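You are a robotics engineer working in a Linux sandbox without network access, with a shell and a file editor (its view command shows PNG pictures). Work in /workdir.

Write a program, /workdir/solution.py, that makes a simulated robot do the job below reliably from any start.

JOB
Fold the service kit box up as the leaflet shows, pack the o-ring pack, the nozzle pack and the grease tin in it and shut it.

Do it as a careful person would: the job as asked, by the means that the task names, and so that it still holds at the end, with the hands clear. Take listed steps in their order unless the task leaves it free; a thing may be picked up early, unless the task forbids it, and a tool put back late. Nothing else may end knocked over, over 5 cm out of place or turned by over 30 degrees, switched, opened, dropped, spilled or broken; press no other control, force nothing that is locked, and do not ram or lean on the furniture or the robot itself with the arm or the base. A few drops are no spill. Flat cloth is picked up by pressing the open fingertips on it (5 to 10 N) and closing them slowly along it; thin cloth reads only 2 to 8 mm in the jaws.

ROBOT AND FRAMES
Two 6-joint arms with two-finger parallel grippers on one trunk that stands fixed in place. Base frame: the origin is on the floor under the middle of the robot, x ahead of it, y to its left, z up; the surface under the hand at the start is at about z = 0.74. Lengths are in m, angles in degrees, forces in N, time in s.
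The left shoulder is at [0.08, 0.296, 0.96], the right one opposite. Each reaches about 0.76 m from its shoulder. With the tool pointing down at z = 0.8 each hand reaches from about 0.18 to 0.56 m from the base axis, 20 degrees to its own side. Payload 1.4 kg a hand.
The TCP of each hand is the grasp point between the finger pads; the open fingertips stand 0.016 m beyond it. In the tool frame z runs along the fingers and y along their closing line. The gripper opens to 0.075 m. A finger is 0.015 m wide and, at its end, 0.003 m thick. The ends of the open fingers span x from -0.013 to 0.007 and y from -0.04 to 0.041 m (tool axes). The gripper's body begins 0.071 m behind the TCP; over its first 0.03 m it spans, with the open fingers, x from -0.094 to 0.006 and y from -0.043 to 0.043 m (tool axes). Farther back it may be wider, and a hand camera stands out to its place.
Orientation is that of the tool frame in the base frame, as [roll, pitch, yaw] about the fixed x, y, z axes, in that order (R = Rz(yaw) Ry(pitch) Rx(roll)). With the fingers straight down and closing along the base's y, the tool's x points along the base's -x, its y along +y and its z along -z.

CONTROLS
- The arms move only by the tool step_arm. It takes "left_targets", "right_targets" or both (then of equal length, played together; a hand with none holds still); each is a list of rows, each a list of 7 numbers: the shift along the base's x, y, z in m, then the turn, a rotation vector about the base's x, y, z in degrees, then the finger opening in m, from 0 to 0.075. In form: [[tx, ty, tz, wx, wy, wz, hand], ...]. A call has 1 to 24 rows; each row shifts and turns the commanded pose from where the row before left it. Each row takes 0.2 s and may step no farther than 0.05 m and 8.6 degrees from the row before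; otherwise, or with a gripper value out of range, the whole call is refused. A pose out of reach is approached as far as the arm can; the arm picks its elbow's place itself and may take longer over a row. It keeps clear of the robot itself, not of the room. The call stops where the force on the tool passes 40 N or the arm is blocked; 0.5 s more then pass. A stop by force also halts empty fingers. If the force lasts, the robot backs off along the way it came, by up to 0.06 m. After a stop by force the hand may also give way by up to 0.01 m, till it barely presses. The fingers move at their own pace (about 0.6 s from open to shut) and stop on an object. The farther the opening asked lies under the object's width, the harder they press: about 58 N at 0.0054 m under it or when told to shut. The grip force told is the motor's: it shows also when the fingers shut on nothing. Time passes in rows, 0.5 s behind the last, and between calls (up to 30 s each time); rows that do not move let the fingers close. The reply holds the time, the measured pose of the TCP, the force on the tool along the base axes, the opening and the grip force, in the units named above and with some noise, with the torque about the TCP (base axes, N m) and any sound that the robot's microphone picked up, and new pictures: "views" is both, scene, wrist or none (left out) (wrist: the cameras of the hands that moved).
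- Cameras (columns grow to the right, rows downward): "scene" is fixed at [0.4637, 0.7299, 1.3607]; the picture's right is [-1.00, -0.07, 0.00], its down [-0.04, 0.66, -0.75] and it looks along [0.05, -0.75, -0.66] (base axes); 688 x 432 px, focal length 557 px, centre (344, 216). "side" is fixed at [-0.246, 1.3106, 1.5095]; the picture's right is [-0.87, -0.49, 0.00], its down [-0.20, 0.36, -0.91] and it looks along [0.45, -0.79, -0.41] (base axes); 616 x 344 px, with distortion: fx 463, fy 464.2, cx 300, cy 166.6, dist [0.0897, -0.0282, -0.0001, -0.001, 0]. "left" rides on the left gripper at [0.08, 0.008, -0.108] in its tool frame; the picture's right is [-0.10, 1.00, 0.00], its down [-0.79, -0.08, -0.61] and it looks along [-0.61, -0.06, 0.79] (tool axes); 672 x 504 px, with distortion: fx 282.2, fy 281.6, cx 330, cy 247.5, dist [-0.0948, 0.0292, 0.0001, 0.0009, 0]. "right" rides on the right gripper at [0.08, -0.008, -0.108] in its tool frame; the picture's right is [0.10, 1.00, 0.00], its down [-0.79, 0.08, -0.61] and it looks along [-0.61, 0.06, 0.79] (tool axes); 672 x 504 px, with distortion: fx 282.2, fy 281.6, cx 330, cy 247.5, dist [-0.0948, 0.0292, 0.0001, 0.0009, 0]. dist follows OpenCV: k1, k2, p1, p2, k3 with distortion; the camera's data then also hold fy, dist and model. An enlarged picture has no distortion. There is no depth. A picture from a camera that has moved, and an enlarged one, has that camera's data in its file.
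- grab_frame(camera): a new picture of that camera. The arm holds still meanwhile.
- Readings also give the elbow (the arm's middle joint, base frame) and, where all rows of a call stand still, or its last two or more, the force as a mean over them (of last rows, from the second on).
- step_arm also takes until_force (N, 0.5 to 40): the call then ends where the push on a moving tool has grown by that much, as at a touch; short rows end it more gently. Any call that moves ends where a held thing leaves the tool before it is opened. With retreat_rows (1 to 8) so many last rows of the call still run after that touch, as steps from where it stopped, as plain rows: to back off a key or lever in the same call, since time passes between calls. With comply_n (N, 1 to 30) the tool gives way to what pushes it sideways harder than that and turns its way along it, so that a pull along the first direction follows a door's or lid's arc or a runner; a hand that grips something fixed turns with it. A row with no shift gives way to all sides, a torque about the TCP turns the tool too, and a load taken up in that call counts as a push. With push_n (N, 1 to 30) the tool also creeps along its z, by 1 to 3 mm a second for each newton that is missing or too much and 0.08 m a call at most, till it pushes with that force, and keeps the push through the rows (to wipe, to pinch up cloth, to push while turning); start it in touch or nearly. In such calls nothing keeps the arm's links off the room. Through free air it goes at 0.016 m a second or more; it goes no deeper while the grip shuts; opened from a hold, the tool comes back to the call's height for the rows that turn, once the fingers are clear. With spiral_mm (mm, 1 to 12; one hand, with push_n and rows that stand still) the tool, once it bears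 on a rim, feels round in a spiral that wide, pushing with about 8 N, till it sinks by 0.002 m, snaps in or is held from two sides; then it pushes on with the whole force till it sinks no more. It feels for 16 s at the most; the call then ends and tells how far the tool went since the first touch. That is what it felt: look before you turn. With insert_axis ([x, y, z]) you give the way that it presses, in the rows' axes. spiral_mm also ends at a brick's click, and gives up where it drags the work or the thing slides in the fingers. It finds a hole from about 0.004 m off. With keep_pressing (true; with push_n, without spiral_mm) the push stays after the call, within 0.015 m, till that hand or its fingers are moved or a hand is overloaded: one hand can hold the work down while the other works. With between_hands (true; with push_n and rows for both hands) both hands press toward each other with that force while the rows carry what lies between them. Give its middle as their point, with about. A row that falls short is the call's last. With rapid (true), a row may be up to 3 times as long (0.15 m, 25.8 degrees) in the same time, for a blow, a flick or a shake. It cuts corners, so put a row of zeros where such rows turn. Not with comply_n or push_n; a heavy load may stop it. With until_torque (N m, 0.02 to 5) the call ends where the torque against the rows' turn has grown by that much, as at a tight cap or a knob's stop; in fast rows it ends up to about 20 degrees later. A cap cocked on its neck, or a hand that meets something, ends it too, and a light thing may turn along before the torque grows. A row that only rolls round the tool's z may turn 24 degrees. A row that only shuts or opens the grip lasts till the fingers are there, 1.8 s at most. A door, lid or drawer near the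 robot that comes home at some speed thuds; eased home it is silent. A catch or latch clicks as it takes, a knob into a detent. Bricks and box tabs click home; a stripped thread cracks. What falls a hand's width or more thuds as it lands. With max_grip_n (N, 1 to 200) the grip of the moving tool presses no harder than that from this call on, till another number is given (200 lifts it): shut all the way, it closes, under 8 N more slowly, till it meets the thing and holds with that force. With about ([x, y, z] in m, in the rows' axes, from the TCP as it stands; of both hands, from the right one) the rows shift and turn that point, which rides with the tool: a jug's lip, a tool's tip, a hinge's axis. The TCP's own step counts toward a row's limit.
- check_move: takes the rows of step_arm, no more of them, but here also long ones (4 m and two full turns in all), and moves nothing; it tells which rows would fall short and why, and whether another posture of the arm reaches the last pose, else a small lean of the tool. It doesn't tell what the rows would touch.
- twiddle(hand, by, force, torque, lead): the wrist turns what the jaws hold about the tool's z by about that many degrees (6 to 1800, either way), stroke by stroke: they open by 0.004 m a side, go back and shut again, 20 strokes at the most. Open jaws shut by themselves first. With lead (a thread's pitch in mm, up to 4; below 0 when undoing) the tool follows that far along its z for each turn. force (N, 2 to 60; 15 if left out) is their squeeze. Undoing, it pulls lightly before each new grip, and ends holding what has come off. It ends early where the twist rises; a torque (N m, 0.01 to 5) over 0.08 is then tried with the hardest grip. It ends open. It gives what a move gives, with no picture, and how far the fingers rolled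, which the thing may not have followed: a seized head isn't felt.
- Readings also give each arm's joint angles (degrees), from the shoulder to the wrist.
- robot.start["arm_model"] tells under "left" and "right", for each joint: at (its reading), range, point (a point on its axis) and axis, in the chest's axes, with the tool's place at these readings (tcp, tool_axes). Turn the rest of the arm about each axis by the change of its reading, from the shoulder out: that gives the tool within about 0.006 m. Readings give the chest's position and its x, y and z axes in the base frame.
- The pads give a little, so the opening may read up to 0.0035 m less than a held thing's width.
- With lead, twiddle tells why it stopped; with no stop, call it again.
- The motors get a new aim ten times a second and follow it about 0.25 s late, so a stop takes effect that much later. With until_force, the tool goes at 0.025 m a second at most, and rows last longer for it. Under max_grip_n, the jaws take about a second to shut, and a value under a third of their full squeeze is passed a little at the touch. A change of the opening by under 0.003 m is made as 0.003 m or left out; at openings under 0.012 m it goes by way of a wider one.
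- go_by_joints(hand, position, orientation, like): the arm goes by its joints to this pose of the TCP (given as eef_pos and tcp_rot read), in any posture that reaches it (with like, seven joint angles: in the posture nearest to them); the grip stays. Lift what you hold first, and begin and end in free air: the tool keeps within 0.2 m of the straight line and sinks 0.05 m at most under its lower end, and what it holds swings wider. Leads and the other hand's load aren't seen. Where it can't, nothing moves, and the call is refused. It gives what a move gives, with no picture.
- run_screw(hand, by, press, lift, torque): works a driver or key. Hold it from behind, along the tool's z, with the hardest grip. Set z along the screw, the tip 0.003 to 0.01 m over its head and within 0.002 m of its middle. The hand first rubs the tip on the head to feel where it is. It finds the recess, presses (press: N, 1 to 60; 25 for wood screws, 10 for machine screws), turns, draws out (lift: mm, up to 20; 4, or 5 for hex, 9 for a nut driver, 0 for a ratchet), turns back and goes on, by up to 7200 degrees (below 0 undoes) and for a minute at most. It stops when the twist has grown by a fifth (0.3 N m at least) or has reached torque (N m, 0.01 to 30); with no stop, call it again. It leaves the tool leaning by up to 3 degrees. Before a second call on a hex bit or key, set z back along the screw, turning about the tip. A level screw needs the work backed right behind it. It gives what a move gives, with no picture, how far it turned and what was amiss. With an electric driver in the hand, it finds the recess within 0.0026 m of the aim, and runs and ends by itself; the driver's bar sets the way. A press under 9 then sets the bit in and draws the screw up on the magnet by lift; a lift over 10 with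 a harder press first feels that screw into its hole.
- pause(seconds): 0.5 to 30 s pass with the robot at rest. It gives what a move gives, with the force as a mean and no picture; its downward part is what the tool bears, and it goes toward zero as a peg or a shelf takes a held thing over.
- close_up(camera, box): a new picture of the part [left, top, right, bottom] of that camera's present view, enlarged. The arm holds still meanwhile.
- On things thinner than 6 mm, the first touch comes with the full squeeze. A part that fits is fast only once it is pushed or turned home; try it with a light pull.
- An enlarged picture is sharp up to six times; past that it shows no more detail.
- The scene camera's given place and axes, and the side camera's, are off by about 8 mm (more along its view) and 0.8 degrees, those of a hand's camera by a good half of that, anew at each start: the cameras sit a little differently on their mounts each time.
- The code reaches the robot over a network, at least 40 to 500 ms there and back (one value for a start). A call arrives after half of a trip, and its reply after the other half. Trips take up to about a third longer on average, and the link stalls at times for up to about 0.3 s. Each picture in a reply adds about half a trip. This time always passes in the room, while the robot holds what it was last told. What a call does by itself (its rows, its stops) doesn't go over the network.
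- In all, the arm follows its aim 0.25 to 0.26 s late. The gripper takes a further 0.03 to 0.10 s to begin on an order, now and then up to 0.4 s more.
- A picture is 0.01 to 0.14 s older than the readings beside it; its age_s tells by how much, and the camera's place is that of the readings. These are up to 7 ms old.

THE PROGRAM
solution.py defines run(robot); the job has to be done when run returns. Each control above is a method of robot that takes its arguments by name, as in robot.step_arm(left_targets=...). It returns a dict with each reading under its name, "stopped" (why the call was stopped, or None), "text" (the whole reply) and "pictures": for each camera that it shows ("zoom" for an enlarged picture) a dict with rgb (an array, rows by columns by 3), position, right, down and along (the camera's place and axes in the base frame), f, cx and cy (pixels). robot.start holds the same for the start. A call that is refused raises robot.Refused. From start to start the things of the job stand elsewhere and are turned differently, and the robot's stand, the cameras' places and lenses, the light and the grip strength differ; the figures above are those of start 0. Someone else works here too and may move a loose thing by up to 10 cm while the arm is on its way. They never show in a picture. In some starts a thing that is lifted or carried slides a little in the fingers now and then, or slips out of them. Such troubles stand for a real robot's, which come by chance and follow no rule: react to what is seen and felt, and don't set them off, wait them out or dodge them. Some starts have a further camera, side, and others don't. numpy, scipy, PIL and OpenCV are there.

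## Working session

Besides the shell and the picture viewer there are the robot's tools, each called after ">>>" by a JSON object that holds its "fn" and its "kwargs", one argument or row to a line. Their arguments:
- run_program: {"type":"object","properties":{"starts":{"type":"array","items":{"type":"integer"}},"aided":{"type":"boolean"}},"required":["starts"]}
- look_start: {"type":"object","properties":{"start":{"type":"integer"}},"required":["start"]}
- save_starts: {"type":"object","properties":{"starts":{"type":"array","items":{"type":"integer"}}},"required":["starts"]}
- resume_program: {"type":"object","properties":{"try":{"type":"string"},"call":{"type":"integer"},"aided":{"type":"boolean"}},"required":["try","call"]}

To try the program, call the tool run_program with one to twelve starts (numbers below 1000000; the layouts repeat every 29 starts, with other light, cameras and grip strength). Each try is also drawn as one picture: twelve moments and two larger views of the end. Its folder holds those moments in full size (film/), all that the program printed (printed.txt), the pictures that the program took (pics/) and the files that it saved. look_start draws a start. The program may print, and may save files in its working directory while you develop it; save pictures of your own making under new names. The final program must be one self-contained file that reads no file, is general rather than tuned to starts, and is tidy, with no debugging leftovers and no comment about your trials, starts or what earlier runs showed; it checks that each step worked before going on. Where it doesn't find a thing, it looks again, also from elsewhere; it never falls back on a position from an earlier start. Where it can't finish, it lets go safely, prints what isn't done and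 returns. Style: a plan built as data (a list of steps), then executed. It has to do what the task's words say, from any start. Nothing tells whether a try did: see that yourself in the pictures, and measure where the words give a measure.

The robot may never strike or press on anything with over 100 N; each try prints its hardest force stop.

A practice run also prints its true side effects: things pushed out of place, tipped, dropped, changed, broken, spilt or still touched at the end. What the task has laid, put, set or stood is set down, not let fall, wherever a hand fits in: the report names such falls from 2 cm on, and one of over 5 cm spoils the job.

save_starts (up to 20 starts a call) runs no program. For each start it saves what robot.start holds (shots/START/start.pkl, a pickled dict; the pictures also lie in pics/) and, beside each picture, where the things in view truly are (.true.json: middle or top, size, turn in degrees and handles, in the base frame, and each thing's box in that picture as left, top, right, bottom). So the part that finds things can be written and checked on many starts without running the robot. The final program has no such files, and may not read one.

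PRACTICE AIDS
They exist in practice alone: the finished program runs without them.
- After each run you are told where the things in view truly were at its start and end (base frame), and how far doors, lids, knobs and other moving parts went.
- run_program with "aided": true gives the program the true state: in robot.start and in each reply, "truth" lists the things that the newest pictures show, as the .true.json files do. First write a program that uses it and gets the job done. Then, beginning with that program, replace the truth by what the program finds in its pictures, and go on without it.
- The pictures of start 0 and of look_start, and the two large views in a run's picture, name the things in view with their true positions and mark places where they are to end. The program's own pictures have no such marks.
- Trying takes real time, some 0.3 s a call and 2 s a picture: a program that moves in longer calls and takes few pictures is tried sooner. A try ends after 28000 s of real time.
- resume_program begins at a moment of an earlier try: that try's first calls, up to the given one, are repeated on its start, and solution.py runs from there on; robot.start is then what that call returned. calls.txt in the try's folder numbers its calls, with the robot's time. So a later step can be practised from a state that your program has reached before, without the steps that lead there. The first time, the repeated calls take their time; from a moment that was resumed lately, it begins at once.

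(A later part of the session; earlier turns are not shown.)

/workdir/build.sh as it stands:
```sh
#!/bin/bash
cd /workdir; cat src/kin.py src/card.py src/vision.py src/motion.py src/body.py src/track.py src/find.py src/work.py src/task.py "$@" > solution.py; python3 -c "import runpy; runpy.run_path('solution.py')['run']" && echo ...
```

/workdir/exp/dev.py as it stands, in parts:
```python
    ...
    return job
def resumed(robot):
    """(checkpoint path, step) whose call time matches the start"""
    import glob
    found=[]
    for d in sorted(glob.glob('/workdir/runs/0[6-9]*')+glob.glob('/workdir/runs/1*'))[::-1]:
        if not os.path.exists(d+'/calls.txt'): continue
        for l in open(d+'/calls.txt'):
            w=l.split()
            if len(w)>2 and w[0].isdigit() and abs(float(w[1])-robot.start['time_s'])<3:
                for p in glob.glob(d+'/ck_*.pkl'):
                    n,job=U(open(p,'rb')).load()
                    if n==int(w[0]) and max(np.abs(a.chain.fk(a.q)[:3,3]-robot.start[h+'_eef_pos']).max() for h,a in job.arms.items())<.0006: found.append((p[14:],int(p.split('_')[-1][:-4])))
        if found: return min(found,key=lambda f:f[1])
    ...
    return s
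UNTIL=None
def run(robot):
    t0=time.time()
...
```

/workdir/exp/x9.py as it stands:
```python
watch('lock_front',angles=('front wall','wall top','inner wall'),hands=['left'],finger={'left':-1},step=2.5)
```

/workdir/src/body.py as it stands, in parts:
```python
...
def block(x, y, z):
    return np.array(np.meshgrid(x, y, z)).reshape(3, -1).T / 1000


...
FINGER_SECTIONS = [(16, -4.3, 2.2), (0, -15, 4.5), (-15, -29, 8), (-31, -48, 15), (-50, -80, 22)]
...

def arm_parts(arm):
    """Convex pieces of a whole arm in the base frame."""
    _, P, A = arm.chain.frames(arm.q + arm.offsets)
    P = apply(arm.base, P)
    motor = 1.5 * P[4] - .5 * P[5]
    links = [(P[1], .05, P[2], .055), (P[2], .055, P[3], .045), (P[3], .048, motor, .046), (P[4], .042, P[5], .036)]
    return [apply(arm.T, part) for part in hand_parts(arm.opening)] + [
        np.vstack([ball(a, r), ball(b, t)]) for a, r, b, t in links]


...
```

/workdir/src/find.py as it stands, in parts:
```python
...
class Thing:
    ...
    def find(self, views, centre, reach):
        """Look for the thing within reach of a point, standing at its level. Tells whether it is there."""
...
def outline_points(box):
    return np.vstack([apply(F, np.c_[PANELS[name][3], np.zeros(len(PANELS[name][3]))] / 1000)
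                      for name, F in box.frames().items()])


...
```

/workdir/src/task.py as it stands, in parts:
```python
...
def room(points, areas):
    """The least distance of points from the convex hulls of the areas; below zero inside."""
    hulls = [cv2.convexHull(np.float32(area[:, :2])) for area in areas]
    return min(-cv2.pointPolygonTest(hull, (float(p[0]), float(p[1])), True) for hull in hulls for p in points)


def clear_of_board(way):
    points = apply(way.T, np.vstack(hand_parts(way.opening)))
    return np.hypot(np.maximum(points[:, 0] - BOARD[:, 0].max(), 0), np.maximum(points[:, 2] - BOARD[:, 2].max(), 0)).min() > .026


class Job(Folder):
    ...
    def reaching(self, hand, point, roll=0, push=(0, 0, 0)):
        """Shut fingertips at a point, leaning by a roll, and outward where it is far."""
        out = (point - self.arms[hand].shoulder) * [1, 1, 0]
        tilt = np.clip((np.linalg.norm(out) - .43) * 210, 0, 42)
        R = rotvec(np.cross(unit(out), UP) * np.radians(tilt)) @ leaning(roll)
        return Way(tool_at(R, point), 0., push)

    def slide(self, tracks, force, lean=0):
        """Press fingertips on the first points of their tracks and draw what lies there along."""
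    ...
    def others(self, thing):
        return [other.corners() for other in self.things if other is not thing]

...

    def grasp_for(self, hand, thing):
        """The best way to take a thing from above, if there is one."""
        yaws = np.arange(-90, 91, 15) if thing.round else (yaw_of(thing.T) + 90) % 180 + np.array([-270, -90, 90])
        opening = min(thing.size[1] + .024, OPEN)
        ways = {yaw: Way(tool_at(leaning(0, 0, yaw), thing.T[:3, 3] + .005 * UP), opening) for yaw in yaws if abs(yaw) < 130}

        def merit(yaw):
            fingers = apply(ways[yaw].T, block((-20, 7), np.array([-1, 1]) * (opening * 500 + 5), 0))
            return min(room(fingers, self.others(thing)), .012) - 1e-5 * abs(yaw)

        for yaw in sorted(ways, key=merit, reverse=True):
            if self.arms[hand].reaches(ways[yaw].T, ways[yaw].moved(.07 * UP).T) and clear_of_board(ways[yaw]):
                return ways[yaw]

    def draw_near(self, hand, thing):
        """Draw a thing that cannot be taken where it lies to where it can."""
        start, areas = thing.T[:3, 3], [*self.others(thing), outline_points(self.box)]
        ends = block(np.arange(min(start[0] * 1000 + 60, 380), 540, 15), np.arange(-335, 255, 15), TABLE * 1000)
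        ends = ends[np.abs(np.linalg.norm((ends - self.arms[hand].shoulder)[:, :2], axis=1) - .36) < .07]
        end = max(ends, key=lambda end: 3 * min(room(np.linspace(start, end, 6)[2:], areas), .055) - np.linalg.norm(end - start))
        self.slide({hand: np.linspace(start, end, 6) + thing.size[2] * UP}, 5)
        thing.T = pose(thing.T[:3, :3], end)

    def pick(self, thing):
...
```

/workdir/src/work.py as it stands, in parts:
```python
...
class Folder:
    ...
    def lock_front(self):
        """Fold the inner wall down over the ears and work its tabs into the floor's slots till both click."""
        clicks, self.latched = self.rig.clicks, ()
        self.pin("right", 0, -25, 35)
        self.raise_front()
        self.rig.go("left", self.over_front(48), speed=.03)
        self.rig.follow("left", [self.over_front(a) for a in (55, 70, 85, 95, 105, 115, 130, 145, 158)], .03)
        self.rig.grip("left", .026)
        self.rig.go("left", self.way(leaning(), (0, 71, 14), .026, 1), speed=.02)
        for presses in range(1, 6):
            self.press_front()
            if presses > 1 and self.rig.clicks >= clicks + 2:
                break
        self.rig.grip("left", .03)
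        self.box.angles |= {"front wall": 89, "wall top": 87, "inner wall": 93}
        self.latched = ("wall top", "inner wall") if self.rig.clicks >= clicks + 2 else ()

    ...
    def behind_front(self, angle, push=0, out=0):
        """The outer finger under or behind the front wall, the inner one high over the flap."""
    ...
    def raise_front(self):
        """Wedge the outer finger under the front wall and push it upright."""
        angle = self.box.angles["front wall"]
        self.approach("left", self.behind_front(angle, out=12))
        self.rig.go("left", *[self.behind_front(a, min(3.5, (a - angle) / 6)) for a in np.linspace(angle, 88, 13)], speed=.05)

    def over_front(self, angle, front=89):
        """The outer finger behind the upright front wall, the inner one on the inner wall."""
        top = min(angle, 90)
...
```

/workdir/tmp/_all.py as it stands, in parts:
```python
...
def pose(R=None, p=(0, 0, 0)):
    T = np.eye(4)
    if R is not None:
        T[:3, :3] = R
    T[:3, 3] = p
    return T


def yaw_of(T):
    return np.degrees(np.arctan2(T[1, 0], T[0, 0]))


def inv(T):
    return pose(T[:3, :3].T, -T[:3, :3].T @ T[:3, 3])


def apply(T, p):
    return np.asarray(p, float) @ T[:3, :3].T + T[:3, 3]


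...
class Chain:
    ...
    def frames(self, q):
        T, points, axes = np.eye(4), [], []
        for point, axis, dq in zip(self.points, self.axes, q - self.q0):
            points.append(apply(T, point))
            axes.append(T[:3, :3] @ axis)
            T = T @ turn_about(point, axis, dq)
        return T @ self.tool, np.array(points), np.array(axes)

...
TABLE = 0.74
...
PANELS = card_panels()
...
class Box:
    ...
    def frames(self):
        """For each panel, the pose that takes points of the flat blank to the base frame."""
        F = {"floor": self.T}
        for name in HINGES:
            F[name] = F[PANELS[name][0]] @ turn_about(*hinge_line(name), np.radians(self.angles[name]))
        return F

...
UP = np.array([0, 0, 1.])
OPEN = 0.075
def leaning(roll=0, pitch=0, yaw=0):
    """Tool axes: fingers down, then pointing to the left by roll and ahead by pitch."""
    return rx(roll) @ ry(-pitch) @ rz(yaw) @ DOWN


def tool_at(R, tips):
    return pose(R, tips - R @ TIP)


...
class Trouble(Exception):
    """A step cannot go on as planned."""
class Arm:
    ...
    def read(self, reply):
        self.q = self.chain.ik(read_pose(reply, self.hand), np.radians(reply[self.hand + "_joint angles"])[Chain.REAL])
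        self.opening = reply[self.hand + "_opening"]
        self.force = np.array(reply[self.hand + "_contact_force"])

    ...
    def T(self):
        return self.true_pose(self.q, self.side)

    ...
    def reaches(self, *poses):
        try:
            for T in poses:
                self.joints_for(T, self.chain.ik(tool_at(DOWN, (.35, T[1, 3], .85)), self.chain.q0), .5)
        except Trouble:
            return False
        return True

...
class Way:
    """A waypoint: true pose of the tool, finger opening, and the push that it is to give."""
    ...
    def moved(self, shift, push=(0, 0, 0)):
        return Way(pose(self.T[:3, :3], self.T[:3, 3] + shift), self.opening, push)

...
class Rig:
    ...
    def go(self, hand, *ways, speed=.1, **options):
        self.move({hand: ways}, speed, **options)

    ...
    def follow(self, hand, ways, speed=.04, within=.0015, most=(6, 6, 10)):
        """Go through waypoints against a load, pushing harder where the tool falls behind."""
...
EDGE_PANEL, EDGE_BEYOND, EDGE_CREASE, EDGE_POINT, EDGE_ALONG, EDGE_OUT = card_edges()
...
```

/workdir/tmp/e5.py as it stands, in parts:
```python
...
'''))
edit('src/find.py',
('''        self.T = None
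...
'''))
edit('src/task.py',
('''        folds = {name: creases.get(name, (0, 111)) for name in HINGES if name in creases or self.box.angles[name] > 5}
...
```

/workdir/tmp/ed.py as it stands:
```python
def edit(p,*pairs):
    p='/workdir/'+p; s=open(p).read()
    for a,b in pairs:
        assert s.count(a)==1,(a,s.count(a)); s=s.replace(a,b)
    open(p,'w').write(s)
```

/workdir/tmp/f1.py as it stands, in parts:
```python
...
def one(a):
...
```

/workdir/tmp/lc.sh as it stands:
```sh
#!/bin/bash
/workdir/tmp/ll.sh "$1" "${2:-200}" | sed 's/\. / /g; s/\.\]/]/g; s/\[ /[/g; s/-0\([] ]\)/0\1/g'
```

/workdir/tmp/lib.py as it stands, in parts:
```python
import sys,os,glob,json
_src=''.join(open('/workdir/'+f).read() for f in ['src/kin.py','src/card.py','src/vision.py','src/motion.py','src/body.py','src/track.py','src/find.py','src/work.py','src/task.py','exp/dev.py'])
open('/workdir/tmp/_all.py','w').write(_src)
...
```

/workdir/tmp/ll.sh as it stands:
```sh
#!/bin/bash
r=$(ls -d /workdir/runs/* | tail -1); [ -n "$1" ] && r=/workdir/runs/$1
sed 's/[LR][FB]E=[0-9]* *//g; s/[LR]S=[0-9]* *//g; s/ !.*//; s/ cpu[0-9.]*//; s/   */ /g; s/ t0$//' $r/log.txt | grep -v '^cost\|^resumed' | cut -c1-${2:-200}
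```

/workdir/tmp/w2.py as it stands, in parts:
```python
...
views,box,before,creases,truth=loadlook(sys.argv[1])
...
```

>>> {"fn": "resume_program", "kwargs": {
  "try": "068_start13",
  "call": 379,
  "aided": true
}}

```text
start 13: the program crashed; ended at 867 s after 0 calls; force stops 0; side effects: none; picture: runs/085_start13/film.png
truly, at the start (base frame, m): service kit box middle [0.378, -0.095, 0.741], turned -67.0 degrees; o-ring pack middle [0.3, 0.073, 0.749], turned 3.0 degrees; service kit box inside top [0.379, -0.094, 0.743], turned -67.0 degrees; nozzle pack middle [0.654, -0.296, 0.749], turned -116.0 degrees; grease tin middle [0.498, -0.255, 0.749], turned -84.0 degrees; service kit box right front ear middle [0.334, -0.232, 0.741], turned to -0.0 degrees (shut 90.0, open 0.0); service kit box left front ear middle [0.248, -0.032, 0.741], turned to -0.0 degrees (shut 90.0, open 0.0); service kit box left side middle [0.334, 0.006, 0.741], turned to 0.0 degrees (shut 90.0, open 0.0); service kit box wall top middle [0.27, -0.141, 0.741], turned to -0.0 degrees (shut 90.0, open 0.0); service kit box inner wall middle [0.246, -0.151, 0.741], turned to 0.0 degrees (shut 90.0, open 0.0); service kit box front wall middle [0.293, -0.131, 0.741], turned to -0.0 degrees (shut 90.0, open 0.0); service kit box right side middle [0.421, -0.195, 0.741], turned to 0.0 degrees (shut 90.0, open 0.0); service kit box left back ear middle [0.418, 0.042, 0.741], turned to 0.0 degrees (shut 90.0, open 0.0); service kit box back wall middle [0.462, -0.058, 0.741], turned to -0.0 degrees (shut 90.0, open 0.0); service kit box right back ear middle [0.505, -0.158, 0.741], turned to 0.0 degrees (shut 90.0, open 0.0); service kit box left lid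 wing middle [0.505, 0.068, 0.741], turned to 0.0 degrees (shut 90.0, open 0.0)
truly, at the end (base frame, m): service kit box middle [0.388, 0.051, 0.741], turned -179.0 degrees; o-ring pack middle [0.52, 0.262, 0.749], turned 0.0 degrees; service kit box inside top [0.388, 0.049, 0.743], turned -179.0 degrees; nozzle pack middle [0.654, -0.296, 0.749], turned -116.0 degrees; grease tin middle [0.521, -0.273, 0.749], turned -84.0 degrees; service kit box inner wall middle [0.387, 0.172, 0.782], turned to 1.2 degrees (shut 90.0, open 0.0); service kit box right front ear middle [0.326, 0.118, 0.768], turned to 87.2 degrees (shut 90.0, open 0.0); service kit box wall top middle [0.387, 0.164, 0.757], turned to 57.0 degrees (shut 90.0, open 0.0); service kit box lid flap middle [0.391, -0.209, 0.742], turned to 0.1 degrees (shut 90.0, open 0.0); service kit box right lid wing middle [0.291, -0.131, 0.742], turned to 0.9 degrees (shut 90.0, open 0.0); service kit box front wall middle [0.387, 0.142, 0.748], turned to 15.9 degrees (shut 90.0, open 0.0); service kit box lid middle [0.39, -0.127, 0.741], turned to -0.0 degrees (shut 90.0, open 0.0); service kit box right side middle [0.298, 0.05, 0.764], turned to 81.3 degrees (shut 90.0, open 0.0); service kit box left front ear middle [0.448, 0.115, 0.767], turned to 94.7 degrees (shut 90.0, open 0.0); service kit box right back ear middle [0.324, -0.015, 0.768], turned to 90.6 degrees (shut 90.0, open 0.0); folded work t-shirt middle [0.429, 0.452, 0.769], turned -89.0 degrees
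truly, parts that move: service kit box right front ear turns from 90 (shut) to 0 (open) degrees: -0 at the start, -6.9 to 157.4 on the way, 87.2 at the end; service kit box left front ear turns from 90 (shut) to 0 (open) degrees: -0 at the start, -7.6 to 158.5 on the way, 94.7 at the end; service kit box left side turns from 90 (shut) to 0 (open) degrees: 0 at the start, -0.1 to 139.9 on the way, 83.7 at the end; service kit box wall top turns from 90 (shut) to 0 (open) degrees: -0 at the start, -0.3 to 97.7 on the way, 57 at the end; service kit box inner wall turns from 90 (shut) to 0 (open) degrees: 0 at the start, 0 to 13.5 on the way, 1.2 at the end; service kit box front wall turns from 90 (shut) to 0 (open) degrees: -0 at the start, -0.1 to 78.4 on the way, 15.9 at the end; service kit box right side turns from 90 (shut) to 0 (open) degrees: 0 at the start, -0.1 to 139.6 on the way, 81.3 at the end; service kit box left back ear turns from 90 (shut) to 0 (open) degrees: 0 at the start, -7.9 to 152.9 on the way, 89.6 at the end
Traceback (most recent call last):
  File "solution.py", line 2150, in run
    try: _run(robot)
         ~~~~^^^^^^^
  File "solution.py", line 2113, in run
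    if robot.start['time_s']>1: path,first=resumed(robot); job=load(path,robot); print('resumed',path,echo=True)
                                ^^^^^^^^^^
TypeError: cannot unpack non-iterable NoneType object
```

```bash
cd /workdir; tmp/lc.sh
```

```text
sed: can't read /workdir/runs/085_start13/log.txt: No such file or directory
```

```bash
cd /workdir; grep -n "^37[89] " runs/068_start13/calls.txt | cut -c1-100; ls runs/068_start13/ck_1[45].pkl; python3 - <<'EOF'
s=open('/workdir/exp/dev.py').read()
s=s.replace("abs(float(w[1])-robot.start['time_s'])<3:","abs(float(w[1])-robot.start['time_s'])<6:").replace("for h,a in job.arms.items())<.0006:","for h,a in job.arms.items())<.0015:")
s=s.replace("def resumed(robot):\n","def resumed(robot):\n    if FROM: return FROM,int(FROM.split('_')[-1][:-4])\n").replace("UNTIL=None\ndef run","UNTIL=FROM=None\ndef run")
open('/workdir/exp/dev.py','w').write(s)
EOF
echo "FROM='068_start13/ck_15.pkl'" >> exp/x9.py; ./build.sh exp/dev.py exp/x8.py exp/x9.py
```

```text
378:378 866.7 s close_up
379:379 867.1 s close_up
runs/068_start13/ck_14.pkl
runs/068_start13/ck_15.pkl
built
```

>>> {"fn": "resume_program", "kwargs": {
  "try": "068_start13",
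  "call": 379,
  "aided": true
}}

```text
start 13: the program ran to its end; ended at 1046 s after 175 calls; force stops 0; side effects: kit mailer is still touched; kit mailer front is still touched; kit mailer roll is still touched; kit mailer inner is still touched; picture: runs/086_start13/film.png
truly, at the start (base frame, m): service kit box middle [0.378, -0.095, 0.741], turned -67.0 degrees; o-ring pack middle [0.3, 0.073, 0.749], turned 3.0 degrees; service kit box inside top [0.379, -0.094, 0.743], turned -67.0 degrees; nozzle pack middle [0.654, -0.296, 0.749], turned -116.0 degrees; grease tin middle [0.498, -0.255, 0.749], turned -84.0 degrees; service kit box right front ear middle [0.334, -0.232, 0.741], turned to -0.0 degrees (shut 90.0, open 0.0); service kit box left front ear middle [0.248, -0.032, 0.741], turned to -0.0 degrees (shut 90.0, open 0.0); service kit box left side middle [0.334, 0.006, 0.741], turned to 0.0 degrees (shut 90.0, open 0.0); service kit box wall top middle [0.27, -0.141, 0.741], turned to -0.0 degrees (shut 90.0, open 0.0); service kit box inner wall middle [0.246, -0.151, 0.741], turned to 0.0 degrees (shut 90.0, open 0.0); service kit box front wall middle [0.293, -0.131, 0.741], turned to -0.0 degrees (shut 90.0, open 0.0); service kit box right side middle [0.421, -0.195, 0.741], turned to 0.0 degrees (shut 90.0, open 0.0); service kit box left back ear middle [0.418, 0.042, 0.741], turned to 0.0 degrees (shut 90.0, open 0.0); service kit box back wall middle [0.462, -0.058, 0.741], turned to -0.0 degrees (shut 90.0, open 0.0); service kit box right back ear middle [0.505, -0.158, 0.741], turned to 0.0 degrees (shut 90.0, open 0.0); service kit box left lid wing middle [0.505, 0.068, 0.741], turned to 0.0 degrees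 (shut 90.0, open 0.0)
truly, at the end (base frame, m): service kit box middle [0.393, 0.065, 0.747], turned -179.0 degrees; o-ring pack middle [0.52, 0.262, 0.749], turned 0.0 degrees; service kit box inside top [0.393, 0.063, 0.748], turned -179.0 degrees; nozzle pack middle [0.654, -0.296, 0.749], turned -116.0 degrees; grease tin middle [0.521, -0.273, 0.749], turned -84.0 degrees; service kit box front wall middle [0.392, 0.135, 0.772], turned to 84.8 degrees (shut 90.0, open 0.0); service kit box inner wall middle [0.392, 0.119, 0.788], turned to 131.0 degrees (shut 90.0, open 0.0); service kit box wall top middle [0.391, 0.136, 0.798], turned to -0.2 degrees (shut 90.0, open 0.0); service kit box back wall middle [0.394, -0.027, 0.743], turned to 1.8 degrees (shut 90.0, open 0.0); service kit box right front ear middle [0.334, 0.129, 0.771], turned to 89.3 degrees (shut 90.0, open 0.0); service kit box right back ear middle [0.332, -0.003, 0.765], turned to 90.4 degrees (shut 90.0, open 0.0); service kit box left front ear middle [0.45, 0.13, 0.773], turned to 89.3 degrees (shut 90.0, open 0.0); service kit box left back ear middle [0.455, -0.002, 0.767], turned to 88.0 degrees (shut 90.0, open 0.0); service kit box right side middle [0.306, 0.063, 0.768], turned to 89.5 degrees (shut 90.0, open 0.0); service kit box left side middle [0.48, 0.065, 0.77], turned to 89.5 degrees (shut 90.0, open 0.0); service kit box lid middle [0.395, -0.114, 0.743], turned to 0.7 degrees (shut 90.0, open 0.0)
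truly, parts that move: service kit box right front ear turns from 90 (shut) to 0 (open) degrees: -0 at the start, -0 to 117.8 on the way, 89.3 at the end; service kit box left front ear turns from 90 (shut) to 0 (open) degrees: -0 at the start, -0 to 116.3 on the way, 89.3 at the end; service kit box left side turns from 90 (shut) to 0 (open) degrees: 0 at the start, 0 to 92.1 on the way, 89.5 at the end; service kit box wall top turns from 90 (shut) to 0 (open) degrees: -0 at the start, -6.6 to 91.9 on the way, -0.2 at the end; service kit box inner wall turns from 90 (shut) to 0 (open) degrees: 0 at the start, 0 to 132.8 on the way, 131 at the end; service kit box front wall turns from 90 (shut) to 0 (open) degrees: -0 at the start, -0 to 87.9 on the way, 84.8 at the end; service kit box right side turns from 90 (shut) to 0 (open) degrees: 0 at the start, 0 to 92.1 on the way, 89.5 at the end; service kit box left back ear turns from 90 (shut) to 0 (open) degrees: 0 at the start, 0 to 89.6 on the way, 88 at the end
resumed 068_start13/ck_15.pkl
```

```bash
cd /workdir; tmp/lc.sh
```

```text
[15] lock the front wall call 379 real0
381 l[-105 195 215]F[-1 -2] o0 FW=16 WT=57 IW=1 b[3 7 1] 1
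383 l[-105 195 215]F[-1 -2] o0 FW=16 WT=57 IW=1 b[3 7 1] 1
387 l[-106 195 215]F[-1 -2] o0 FW=16 WT=57 IW=1 b[6 7 1] 2
389 l[-2 64 92]F[1 3] o75 FW=16 WT=57 IW=1 b[6 7 1] 2
391 l[-2 64 51]F[0 1] o75 FW=16 WT=57 IW=1 b[6 7 1] 2
401 l[0 26 94]F[-4 1] o75 FW=80 WT=57 IW=1 b[6 7 1] 2
403 l[-2 54 62]F[-8 2] o50 FW=43 WT=90 IW=9 b[7 4 1] 2
405 l[0 48 60]F[-6 2] o50 FW=50 WT=91 IW=9 b[7 4 1] 2
411 l[-1 35 56]F[-7 6] o50 FW=62 WT=91 IW=10 b[6 2 1] 2
417 l[0 24 55]F[-5 5] o50 FW=71 WT=91 IW=11 b[6 2 4] 2 t2
423 l[0 20 49]F[-2 4] o49 FW=77 WT=91 IW=11 b[7 1 4] 2 t2
429 l[1 19 45]F[1 0] o49 FW=81 WT=91 IW=14 b[7 1 5] 1 t3
435 l[2 21 43]F[4 -3] o49 FW=81 WT=86 IW=19 b[7 2 4] 1 t2
437 l[1 32 35]F[4 -1] o41 FW=83 WT=10 IW=109 b[7 2 1] 1
439 l[2 31 35]F[4 -3] o40 FW=83 WT=3 IW=115 b[7 2 1] 1
447 l[0 33 32]F[5 -13] o40 FW=83 WT=0 IW=118 b[7 2 1] 1
453 l[0 33 29]F[6 -20] o38 FW=86 WT=-4 IW=123 b[7 2 1] 1
458 l[1 29 30]F[1 -7] o38 FW=88 WT=-6 IW=126 b[7 2 1] 1
461 l[0 31 28]F[1 -17] o37 FW=88 WT=-7 IW=127 b[7 2 1] 1
 call 463 ['stopped in row 2 (left hand): the held thing left the tool; the commanded pose is now the measured one']
466 l[2 32 3]F[0 0] o37 FW=81 WT=25 IW=106 b[7 3 1] 1
469 l[2 46 10]F[1 3] o33 FW=83 WT=-1 IW=129 b[7 15 7] 1 t3
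480 l[0 48 4]F[1 -8] o33 FW=84 WT=-1 IW=130 b[5 18 3] 2 t1
485 l[0 48 3]F[0 -1] o35 FW=83 WT=11 IW=120 b[5 18 1] 2
488 l[-1 50 9]F[0 3] o33 FW=84 WT=-1 IW=130 b[6 19 6] 2 t3
499 l[1 51 6]F[0 -10] o33 FW=84 WT=-1 IW=130 b[6 20 5] 1 t2
504 l[1 50 3]F[0 1] o36 FW=83 WT=13 IW=118 b[5 20 1] 1
507 l[1 52 9]F[0 3] o33 FW=85 WT=-2 IW=131 b[7 21 6] 2 t3
518 l[0 51 4]F[0 -10] o33 FW=85 WT=-2 IW=132 b[5 20 4] 1 t1
523 l[0 49 3]F[0 1] o35 FW=83 WT=11 IW=120 b[5 18 1] 1
526 l[0 51 10]F[0 3] o33 FW=85 WT=-2 IW=132 b[6 20 6] 1 t3
537 l[2 51 2]F[0 -8] o33 FW=85 WT=-2 IW=133 b[7 21 1] 1
542 l[3 52 3]F[0 0] o34 FW=84 WT=9 IW=123 b[7 21 1] 1
545 l[3 51 9]F[0 3] o33 FW=85 WT=-1 IW=132 b[9 20 6] 1 t3
```

```bash
cd /workdir/tmp; python3 - <<'EOF'
from ed import edit
edit('src/work.py',('''        self.rig.go("left", self.over_front(48), speed=.03)
        self.rig.follow("left", [self.over_front(a) for a in (55, 70, 85, 95, 105, 115, 130, 145, 158)], .03)
''','''        self.rig.go("left", self.over_front(self.box.angles["wall top"] - 28), speed=.03)
        for angles in ((55, 70), (85, 95, 105, 115, 130, 145, 158)):
            self.rig.follow("left", [self.over_front(a) for a in angles], .03)
            if self.arms["left"].opening > self.arms["left"].grip + .006:
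                raise Trouble("the inner wall does not fold down")
'''),('''for a in np.linspace(angle, 88, 13)], speed=.05)
''','''for a in np.linspace(angle, 88, 13)], speed=.05)
        self.rig.follow("left", [self.behind_front(88, 3.5)], .03, .002, (2, 2, 3))
        self.box.angles["front wall"] = 45
'''))
EOF
cd ..; ./build.sh exp/dev.py exp/x8.py exp/x9.py
```

```text
built
```

>>> {"fn": "resume_program", "kwargs": {
  "try": "068_start13",
  "call": 379,
  "aided": true
}}

```text
start 13: the program ran to its end; ended at 982 s after 112 calls; force stops 0; side effects: kit mailer is still touched; picture: runs/087_start13/film.png
truly, at the start (base frame, m): service kit box middle [0.378, -0.095, 0.741], turned -67.0 degrees; o-ring pack middle [0.3, 0.073, 0.749], turned 3.0 degrees; service kit box inside top [0.379, -0.094, 0.743], turned -67.0 degrees; nozzle pack middle [0.654, -0.296, 0.749], turned -116.0 degrees; grease tin middle [0.498, -0.255, 0.749], turned -84.0 degrees; service kit box right front ear middle [0.334, -0.232, 0.741], turned to -0.0 degrees (shut 90.0, open 0.0); service kit box left front ear middle [0.248, -0.032, 0.741], turned to -0.0 degrees (shut 90.0, open 0.0); service kit box left side middle [0.334, 0.006, 0.741], turned to 0.0 degrees (shut 90.0, open 0.0); service kit box wall top middle [0.27, -0.141, 0.741], turned to -0.0 degrees (shut 90.0, open 0.0); service kit box inner wall middle [0.246, -0.151, 0.741], turned to 0.0 degrees (shut 90.0, open 0.0); service kit box front wall middle [0.293, -0.131, 0.741], turned to -0.0 degrees (shut 90.0, open 0.0); service kit box right side middle [0.421, -0.195, 0.741], turned to 0.0 degrees (shut 90.0, open 0.0); service kit box left back ear middle [0.418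, 0.042, 0.741], turned to 0.0 degrees (shut 90.0, open 0.0); service kit box back wall middle [0.462, -0.058, 0.741], turned to -0.0 degrees (shut 90.0, open 0.0); service kit box right back ear middle [0.505, -0.158, 0.741], turned to 0.0 degrees (shut 90.0, open 0.0); service kit box left lid wing middle [0.505, 0.068, 0.741], turned to 0.0 degrees (shut 90.0, open 0.0)
truly, at the end (base frame, m): service kit box middle [0.39, 0.051, 0.741], turned -179.0 degrees; o-ring pack middle [0.52, 0.262, 0.749], turned 0.0 degrees; service kit box inside top [0.39, 0.049, 0.743], turned -179.0 degrees; nozzle pack middle [0.654, -0.296, 0.749], turned -116.0 degrees; grease tin middle [0.521, -0.273, 0.749], turned -84.0 degrees; service kit box inner wall middle [0.389, 0.113, 0.765], turned to 96.2 degrees (shut 90.0, open 0.0); service kit box front wall middle [0.389, 0.12, 0.764], turned to 89.4 degrees (shut 90.0, open 0.0); service kit box wall top middle [0.389, 0.117, 0.787], turned to 82.8 degrees (shut 90.0, open 0.0); service kit box right front ear middle [0.33, 0.116, 0.765], turned to 89.6 degrees (shut 90.0, open 0.0); service kit box back wall middle [0.391, -0.041, 0.741], turned to 0.1 degrees (shut 90.0, open 0.0); service kit box left front ear middle [0.447, 0.117, 0.765], turned to 89.6 degrees (shut 90.0, open 0.0); service kit box right back ear middle [0.329, -0.016, 0.764], turned to 90.5 degrees (shut 90.0, open 0.0); service kit box left back ear middle [0.452, -0.015, 0.764], turned to 88.7 degrees (shut 90.0, open 0.0); service kit box right side middle [0.303, 0.049, 0.764], turned to 88.8 degrees (shut 90.0, open 0.0); service kit box left side middle [0.477, 0.052, 0.764], turned to 88.8 degrees (shut 90.0, open 0.0); service kit box lid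 middle [0.392, -0.128, 0.742], turned to -0.1 degrees (shut 90.0, open 0.0)
truly, parts that move: service kit box right front ear turns from 90 (shut) to 0 (open) degrees: -0 at the start, -0 to 98.7 on the way, 89.6 at the end; service kit box left front ear turns from 90 (shut) to 0 (open) degrees: -0 at the start, -0 to 96.5 on the way, 89.6 at the end; service kit box left side turns from 90 (shut) to 0 (open) degrees: 0 at the start, 0 to 90.3 on the way, 88.8 at the end; service kit box wall top turns from 90 (shut) to 0 (open) degrees: -0 at the start, -0 to 98 on the way, 82.8 at the end; service kit box inner wall turns from 90 (shut) to 0 (open) degrees: 0 at the start, 0 to 110.3 on the way, 96.2 at the end; service kit box front wall turns from 90 (shut) to 0 (open) degrees: -0 at the start, -0 to 90.8 on the way, 89.4 at the end; service kit box right side turns from 90 (shut) to 0 (open) degrees: 0 at the start, 0 to 90.3 on the way, 88.8 at the end; service kit box left back ear turns from 90 (shut) to 0 (open) degrees: 0 at the start, 0 to 89.6 on the way, 88.7 at the end
resumed 068_start13/ck_15.pkl
```

```bash
cd /workdir; tmp/lc.sh
```

```text
[15] lock the front wall call 379 real0
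381 l[-105 195 215]F[-1 -2] o0 FW=16 WT=57 IW=1 b[3 7 1] 1
383 l[-105 195 215]F[-1 -2] o0 FW=16 WT=57 IW=1 b[3 7 1] 1
387 l[-106 195 215]F[-1 -2] o0 FW=16 WT=57 IW=1 b[5 7 1] 2
389 l[-1 64 95]F[0 2] o75 FW=17 WT=57 IW=1 b[5 7 1] 2
391 l[-4 64 51]F[0 1] o75 FW=17 WT=57 IW=1 b[5 7 1] 2
395 l[-1 63 50]F[0 1] o75 FW=17 WT=57 IW=1 b[5 7 1] 2
401 l[0 25 94]F[-4 1] o75 FW=82 WT=57 IW=1 b[5 7 1] 2
407 l[0 24 97]F[-4 2] o75 FW=86 WT=57 IW=1 b[5 7 1] 2
409 l[2 52 76]F[-3 1] o45 FW=85 WT=56 IW=1 b[5 7 1] 2
411 l[2 37 70]F[-2 1] o45 FW=89 WT=56 IW=1 b[5 7 1] 2
413 l[1 38 70]F[-2 1] o45 FW=86 WT=57 IW=1 b[5 7 1] 2
417 l[-1 34 62]F[-1 -1] o42 FW=89 WT=65 IW=3 b[5 7 1] 2
419 l[0 30 48]F[0 -1] o42 FW=91 WT=83 IW=6 b[5 7 1] 2
423 l[1 32 52]F[0 -1] o42 FW=87 WT=82 IW=5 b[5 7 1] 2
425 l[0 32 42]F[1 -1] o39 FW=89 WT=93 IW=8 b[5 7 1] 2
429 l[0 33 44]F[0 0] o39 FW=87 WT=92 IW=7 b[5 7 1] 2
431 l[0 33 38]F[1 -2] o39 FW=90 WT=97 IW=10 b[5 7 1] 2
435 l[0 33 40]F[1 -2] o39 FW=88 WT=96 IW=8 b[5 7 1] 2
437 l[1 34 37]F[0 -2] o39 FW=88 WT=98 IW=13 b[5 7 1] 2
443 l[1 39 32]F[0 -4] o34 FW=88 WT=98 IW=25 b[5 7 1] 2
445 l[0 37 29]F[0 -4] o34 FW=89 WT=98 IW=29 b[5 7 1] 2
447 l[0 44 19]F[0 -2] o27 FW=89 WT=97 IW=61 b[5 7 1] 2
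449 l[-1 43 17]F[0 0] o28 FW=88 WT=97 IW=52 b[5 7 1] 2
453 l[0 50 19]F[0 1] o20 FW=89 WT=97 IW=61 b[5 7 1] 2
456 l[1 44 17]F[0 -1] o26 FW=88 WT=96 IW=55 b[5 7 1] 2
459 l[2 61 16]F[0 -14] o9 FW=90 WT=70 IW=110 b[5 6 1] 1
 call 476 ['heard: click, click']
479 l[1 60 3]F[0 0] o9 FW=90 WT=83 IW=97 b[5 7 1] 1
482 l[0 57 14]F[0 1] o18 FW=89 WT=83 IW=96 b[5 7 1] 1
488 l[3 55 17]F[0 0] o18 FW=89 WT=83 IW=96 b[5 7 1] 1
490 l[0 56 16]F[0 0] o18 FW=89 WT=83 IW=96 b[5 7 1] 1
```

```bash
cd /workdir; for s in 1 2 5 7 8 11 12 19; do echo "== $s"; tmp/lc.sh 068_start$s | sed -n '/^\[19\]/,/^\[22\]/p' | grep 'held' | sed 's/held //; s/ tilt0//' | paste -sd' ' | tr -s ' '; done; tmp/lc.sh 068_start1 | sed -n '/^\[20\]/,/^\[21\]/p'; tmp/lc.sh 078_start10 | sed -n '/^\[19\]/,/^\[20\]/p'
```

```text
== 1
 o-r o43.7 at [1.9 -1.9 6.6] yaw-2 o-r o43.7 at [0.1 2 7.4] yaw-2 noz o35.5 at [-3.8 -21.4 4.9] yaw-2 noz o35.5 at [2.1 -21.4 4.5] yaw-1 tilt1 gre o45.4 at [-12.7 -0.8 4.2] yaw41 gre o45.4 at [-1.6 2.7 6 ] yaw41
== 2
 o-r o43.7 at [-4.6 0 2.9] yaw0 o-r o43.7 at [-3.3 0.5 4.4] yaw0 tilt1 noz o35.4 at [-7.6 0.8 2.6] yaw0 noz o35.4 at [-5.5 -1.3 3.3] yaw1 tilt1 gre o45.3 at [-3.1 1 2.8] yaw50 gre o45.3 at [-2.5 -1 4.9] yaw50 tilt1
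== 5
 o-r o43.7 at [-2.4 -0.6 0.1] yaw1 o-r o43.7 at [-1.3 0.2 2 ] yaw1 noz o35.7 at [-2.4 0.5 5.4] yaw0 noz o35.7 at [-0.8 -0.5 7 ] yaw-1 tilt1 gre o45.3 at [-1.8 0.9 3.1] yaw-51 gre o45.3 at [-1.2 -1.1 4.2] yaw-52 tilt1
== 7
 o-r o43.7 at [-0.2 -1.8 4.2] yaw-1 o-r o43.7 at [-0.3 -0.3 4.9] yaw0 noz o35.7 at [-3.9 0.9 4.7] yaw0 noz o35.7 at [-3.1 0.4 6.2] yaw0 tilt1 gre o45.2 at [-3.5 1.9 1.4] yaw72 gre o45.2 at [-1.1 0.4 2.3] yaw71 tilt1
== 8
 o-r o43.7 at [3.6 -2.9 2.4] yaw-1 o-r o43.4 at [2.8 0.8 0.9] yaw-2 tilt2 noz o35.3 at [-12 -2.3 2.6] yaw-1 noz o35.3 at [-5.7 -0.4 4.8] yaw-1 gre o45.1 at [-14.1 -2.5 0.2] yaw-39 gre o45.1 at [-4.5 1.7 1.3] yaw-40 tilt1
== 11
 o-r o43.7 at [2.1 -0.6 4.4] yaw-1 o-r o43.7 at [0.4 0.4 5.2] yaw0 noz o35.5 at [-7 0.2 3.2] yaw-1 tilt1 noz o35.5 at [-4.7 0.9 5.7] yaw-1 gre o45.5 at [-6.4 0.8 1.7] yaw-71 gre o45.5 at [-2.8 0.9 3.6] yaw-72
== 12
 o-r o43.8 at [-8.2 0.9 -0.2] yaw1 o-r o43.8 at [-6.3 1.2 0.5] yaw1 tilt1 noz o35.6 at [-2.1 2.9 3.6] yaw1 noz o35.6 at [-2.5 1.1 4.8] yaw1 gre o44.9 at [-3.8 6.6 -2.9] yaw31 gre o44.9 at [-6.8 0.7 -1.3] yaw31 tilt1
== 19
 o-r o43.8 at [7.1 -2.5 4.7] yaw-1 o-r o43.8 at [2.8 0.4 5.4] yaw-1 tilt1 noz o35.5 at [-7.6 -1 5.3] yaw-1 noz o35.5 at [-0.7 -0.6 6.6] yaw-2 tilt1 gre o45.4 at [-11.9 0.2 1.2] yaw46 gre o45.4 at [-4.3 1.5 1.8] yaw47 tilt1
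[20] pack the nozzle pack call 590 real1537
 nozzle pack m0.83 [666 -255 740] 47
 look609 t1321 trust0.84 box[360.4 33.8] -89.5 FW=89 WT=84 IW=92 BW=32 T=59 LW=87 RW=88 || off[-4.4 -13.8] -1.6 true:
 nozzle pack m0.85 [471 -213 740] 47
 held noz o35.5 at [-3.8 -21.4 4.9] yaw-2 tilt0
 held noz o35.5 at [2.1 -21.4 4.5] yaw-1 tilt1
 nozzle pack m0.91 [385.6 5.1 742 ] 2
 look635 t1362 trust0.82 box[355.7 54.5] -92.8 FW=89 WT=84 IW=92 BW=27 T=59 LW=87 RW=88 || off[-3.7 -13.5] -1.7 true:
[21] pack the grease tin call 635 real1622
[19] pack the o-ring pack call 649 real209
 > bring the box between the hands
 look666 t1292 trust0.87 box[362.1 30.1] -89.6 FW=89 WT=85 IW=93 BW=29 T=59 LW=87 RW=88 || off[-6.1 -10.1] -1.6 true: WT=89
 o-ring pack m0.94 [521 252 740] 0
 held o-r o43.9 at [0.7 -4.3 4 ] yaw-1 tilt0
 held o-r o43.9 at [-4.2 -2.3 5.2] yaw-2 tilt1
 o-ring pack m0.82 [392.9 60.4 742 ] 0
 look697 t1329 trust0.87 box[362.5 37.5] -88.8 FW=90 WT=85 IW=92 BW=29 T=59 LW=87 RW=88 || off[-6.5 -9.5] -1.7 true: WT=89
[20] pack the nozzle pack call 697 real265
```

```bash
cd /workdir/tmp; grep -n "outline_points" ../src/*.py | cut -c1-170; python3 - <<'EOF'
from ed import edit
edit('src/find.py',('''    return np.vstack([apply(F, np.c_[PANELS[name][3], np.zeros(len(PANELS[name][3]))] / 1000)
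                      for name, F in box.frames().items()])
''','''    frames = np.array([*map(box.frames().get, PANELS)])[EDGE_PANEL]
    return np.einsum("nij,nj->ni", frames[:, :3, :3], EDGE_POINT) + frames[:, :3, 3]
'''))
edit('src/body.py',('''def arm_parts(arm):''','''def beside_hand(way, points):
    """The least distance of points from a hand that comes along its fingers to a waypoint."""
    x, y, z = apply(inv(way.T), points).T * 1000
    levels, flares, thicks = np.array([*FINGER_SECTIONS, (-60, -94, 23)])[::-1].T
    wide = np.maximum(way.opening * 500 + np.interp(z, levels, thicks), 50 * (z < -65))
    gaps = np.max([np.interp(z, levels, flares) - x, x - np.where(z < -100, 108, 8), np.abs(y) - wide], 0)
    return gaps[z < 15].min(initial=100) / 1000


def arm_parts(arm):'''))
edit('src/task.py',('''    def grasp_for(self, hand, thing):
        """The best way to take a thing from above, if there is one."""
        yaws = np.arange(-90, 91, 15) if thing.round else (yaw_of(thing.T) + 90) % 180 + np.array([-270, -90, 90])
        opening = min(thing.size[1] + .024, OPEN)
        ways = {yaw: Way(tool_at(leaning(0, 0, yaw), thing.T[:3, 3] + .005 * UP), opening) for yaw in yaws if abs(yaw) < 130}

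        def merit(yaw):
            fingers = apply(ways[yaw].T, block((-20, 7), np.array([-1, 1]) * (opening * 500 + 5), 0))
            return min(room(fingers, self.others(thing)), .012) - 1e-5 * abs(yaw)

        for yaw in sorted(ways, key=merit, reverse=True):
            if self.arms[hand].reaches(ways[yaw].T, ways[yaw].moved(.07 * UP).T) and clear_of_board(ways[yaw]):
                return ways[yaw]

    def draw_near(self, hand, thing):
        """Draw a thing that cannot be taken where it lies to where it can."""
        start, areas = thing.T[:3, 3], [*self.others(thing), outline_points(self.box)]
        ends = block(np.arange(min(start[0] * 1000 + 60, 380), 540, 15), np.arange(-335, 255, 15), TABLE * 1000)
        ends = ends[np.abs(np.linalg.norm((ends - self.arms[hand].shoulder)[:, :2], axis=1) - .36) < .07]
        end = max(ends, key=lambda end: 3 * min(room(np.linspace(start, end, 6)[2:], areas), .055) - np.linalg.norm(end - start))
        self.slide({hand: np.linspace(start, end, 6) + thing.size[2] * UP}, 5)
        thing.T = pose(thing.T[:3, :3], end)
''','''    def grasps(self, thing, point):
        """The ways to take a thing from above if it lies at a point, the least turned first."""
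        yaws = np.arange(-90, 91, 15) if thing.round else (yaw_of(thing.T) + 90) % 180 + np.array([-270, -90, 90])
        return [Way(tool_at(leaning(0, 0, yaw), point + .005 * UP), min(thing.size[1] + .024, OPEN))
                for yaw in sorted(yaws, key=abs) if abs(yaw) < 130]

    def grasp_for(self, hand, thing):
        """The best way to take a thing from above, if there is one."""
        card = outline_points(self.box)

        def merit(way):
            fingers = apply(way.T, block((-20, 7), np.array([-1, 1]) * (way.opening * 500 + 5), 0))
            return min(room(fingers, self.others(thing)), beside_hand(way, card), .012)

        for way in sorted(self.grasps(thing, thing.T[:3, 3]), key=merit, reverse=True):
            if self.arms[hand].reaches(way.T, way.moved(.07 * UP).T) and clear_of_board(way) and beside_hand(way, card) > 0:
                return way

    def draw_near(self, hand, thing):
        """Draw a thing that cannot be taken where it lies to where it can."""
        start, card = thing.T[:3, 3], outline_points(self.box)
        ends = block(np.arange(min(start[0] * 1000 + 60, 380), 540, 15), np.arange(-335, 255, 15), TABLE * 1000)
        ends = ends[np.abs(np.linalg.norm((ends - self.arms[hand].shoulder)[:, :2], axis=1) - .36) < .08]

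        def merit(end):
            free = min(room(np.linspace(start, end, 6)[2:], [*self.others(thing), card]), .055)
            return 3 * free + 5 * min(max(beside_hand(way, card) for way in self.grasps(thing, end)), .02) - np.linalg.norm(end - start)

        end = max(ends, key=merit)
        near = beside_hand(self.reaching(hand, start + thing.size[2] * UP), card) < .01
        self.slide({hand: np.linspace(start, end, 6) + thing.size[2] * UP}, 5, 25 * near)
        thing.T = pose(thing.T[:3, :3], end)
'''))
EOF
cat f1.py | head -60; cat fake.py
```

```text
../src/find.py:147:def outline_points(box):
../src/find.py:154:    return (outline_points(box)[:, None] + block((-1000, 1000), (-1000, 1000), (0, 1000)) * margin).reshape(-1, 3)
../src/task.py:168:        return [np.vstack([outline_points(self.box), outline_points(Box(HOME))])]
../src/task.py:186:        start, areas = thing.T[:3, 3], [*self.others(thing), outline_points(self.box)]
../src/task.py:219:        return max(outline_points(self.box)[:, 2].max() - TABLE + .02, .065) if hand == "right" else .075
from fake import *
from multiprocessing import Pool
def one(a):
    k,x,y,yaw,mode=a
    job=fresh('068_start14/ck_19.pkl' if mode else '068_start14/ck_2.pkl'); r=job.rig.robot
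    for i,t in enumerate(job.things): t.T=pose(None,(2+i,2,TABLE))
    if mode: job.box.T=pose(rz(-90+(x%9-4)),(.36+(x%25-12)/1000,.025+(y%25-12)/1000,TABLE))
    t=job.things[k]; t.T=pose(rz(yaw),(x/1000,y/1000,TABLE)); out=''
    if room(t.corners(),[outline_points(job.box)])<0: return None
    try:
        for n in range(3):
            if mode: job.pack(t)
            else: job.in_the_way=lambda areas:[t]; job.set_aside(WORK_AREA)
            job.park(*HANDS)
            if t.packed or t.aside.any(): break
        else: out='never '+str((t.T[:2,3]*1000).round())
    except Trouble as e: out='T '+str(e)[:60]+' '+' '.join(l.split(' in ')[-1].strip() for l in traceback.format_exc().split('\n') if ' in ' in l and 'File' in l)[4:]
    if out or r.short or r.margin<1.5: return a,out,r.short,round(r.margin,1),r.joint
np.set_printoptions(precision=3)
rng=np.random.default_rng(0); cases=[]
for i in range(int(sys.argv[1])):
    k=rng.integers(3); cases.append((int(k),int(rng.uniform(200,720 if k else 640)),int(rng.uniform(-420,-90) if k else rng.uniform(60,380)),int(rng.uniform(0,180)),int(rng.integers(2))))
with Pool(2) as p: res=[r for r in p.map(one,cases) if r]
print(len(res),'of',len(cases))
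for r in sorted(res,key=lambda r:r[0][1])[:40]: print(*r)
"""Kinematic stand-in for the robot, for running the real Rig code offline."""
from lib import *
import _all as A
class Fake:
    class Refused(Exception): pass
    def __init__(s,job):
        s.job=job; s.cmd={h:a.aim.copy() for h,a in job.arms.items()}; s.qc={h:a.chain.ik(a.aim,a.q) for h,a in job.arms.items()}
        s.q={h:a.q.copy() for h,a in job.arms.items()}; s.o={h:a.opening for h,a in job.arms.items()}; s.n=0; s.t=0; s.margin=99; s.joint=0; s.short=[]; s.low=9; s.trace=[]; s.truth={}; s.fresh={}; s.width=None
    def reply(s,text=''):
        r=dict(text=text,stopped=None,time_s=s.t); s.n+=1
        for h,a in s.job.arms.items():
            T=a.chain.fk(s.q[h]); r|={h+'_eef_pos':T[:3,3],h+'_tcp_rot':Rotation.from_matrix(T[:3,:3]).as_euler('xyz',degrees=True),h+'_opening':s.o[h],h+'_contact_force':[0,0,0],h+'_joint angles':np.insert(np.degrees(s.q[h]),2,0).tolist()}
        return r
    def settle(s,h):
        a=s.job.arms[h]; f=a.FRICTION+a.FRICTION_PER_LOAD*a.shoulder_load(s.q[h]); c=s.qc[h]-a.SAG; s.q[h]=np.clip(s.q[h],c-f,c+f)
        s.trace.append((h,s.q[h].copy(),s.o[h]))
    def step_arm(s,**k):
        rows={h:k[h+'_targets'] for h in HANDS if h+'_targets' in k}
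        for i in range(len(next(iter(rows.values())))):
            s.t+=.2
            for h,r in rows.items():
                r=np.array(r[i]); a=s.job.arms[h]
                if np.linalg.norm(r[:3])>.05 or np.linalg.norm(r[3:6])>8.6: raise s.Refused('row too long')
                T=shifted(s.cmd[h],np.r_[r[:3],np.radians(r[3:6])]); q=a.chain.ik(T,s.qc[h],a.chain.limits+[-.5,.5])
                m=np.degrees(np.minimum(q-a.chain.limits[:,0],a.chain.limits[:,1]-q)); e=np.linalg.norm(difference(a.chain.fk(q),T)[:3])
                if m.min()<s.margin: s.margin=m.min(); s.joint=m.argmin()+1
                if m.min()<0 or e>.002:
                    s.short.append((h,m.argmin()+1,round(m.min(),1),(T[:3,3]*1000).round())); return s.reply(f'{h} hand out of reach, approached as far as the arm can: row {i+1} short by 0.012 m')
                s.cmd[h],s.qc[h]=T,q; s.o[h]=r[6]; s.settle(h)
        s.t+=1; return s.reply()
    def go_by_joints(s,hand,position,orientation,like):
        a=s.job.arms[hand]; T=pose(Rotation.from_euler('xyz',orientation,degrees=True).as_matrix(),position); s.cmd[hand]=T; s.qc[hand]=a.chain.ik(T,s.qc[hand]); s.settle(hand); return s.reply()
    def pause(s,seconds): s.t+=seconds; return s.reply()
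def fresh(path):
    n,job=U(open('/workdir/runs/'+path,'rb')).load(); r=job.rig.robot=Fake(job); job.rig.reply=r.reply(); job.eyes.take=lambda *a:None; return job
A.Job.check_hold=lambda s,h:None
A.Thing.find=lambda *a:True
```

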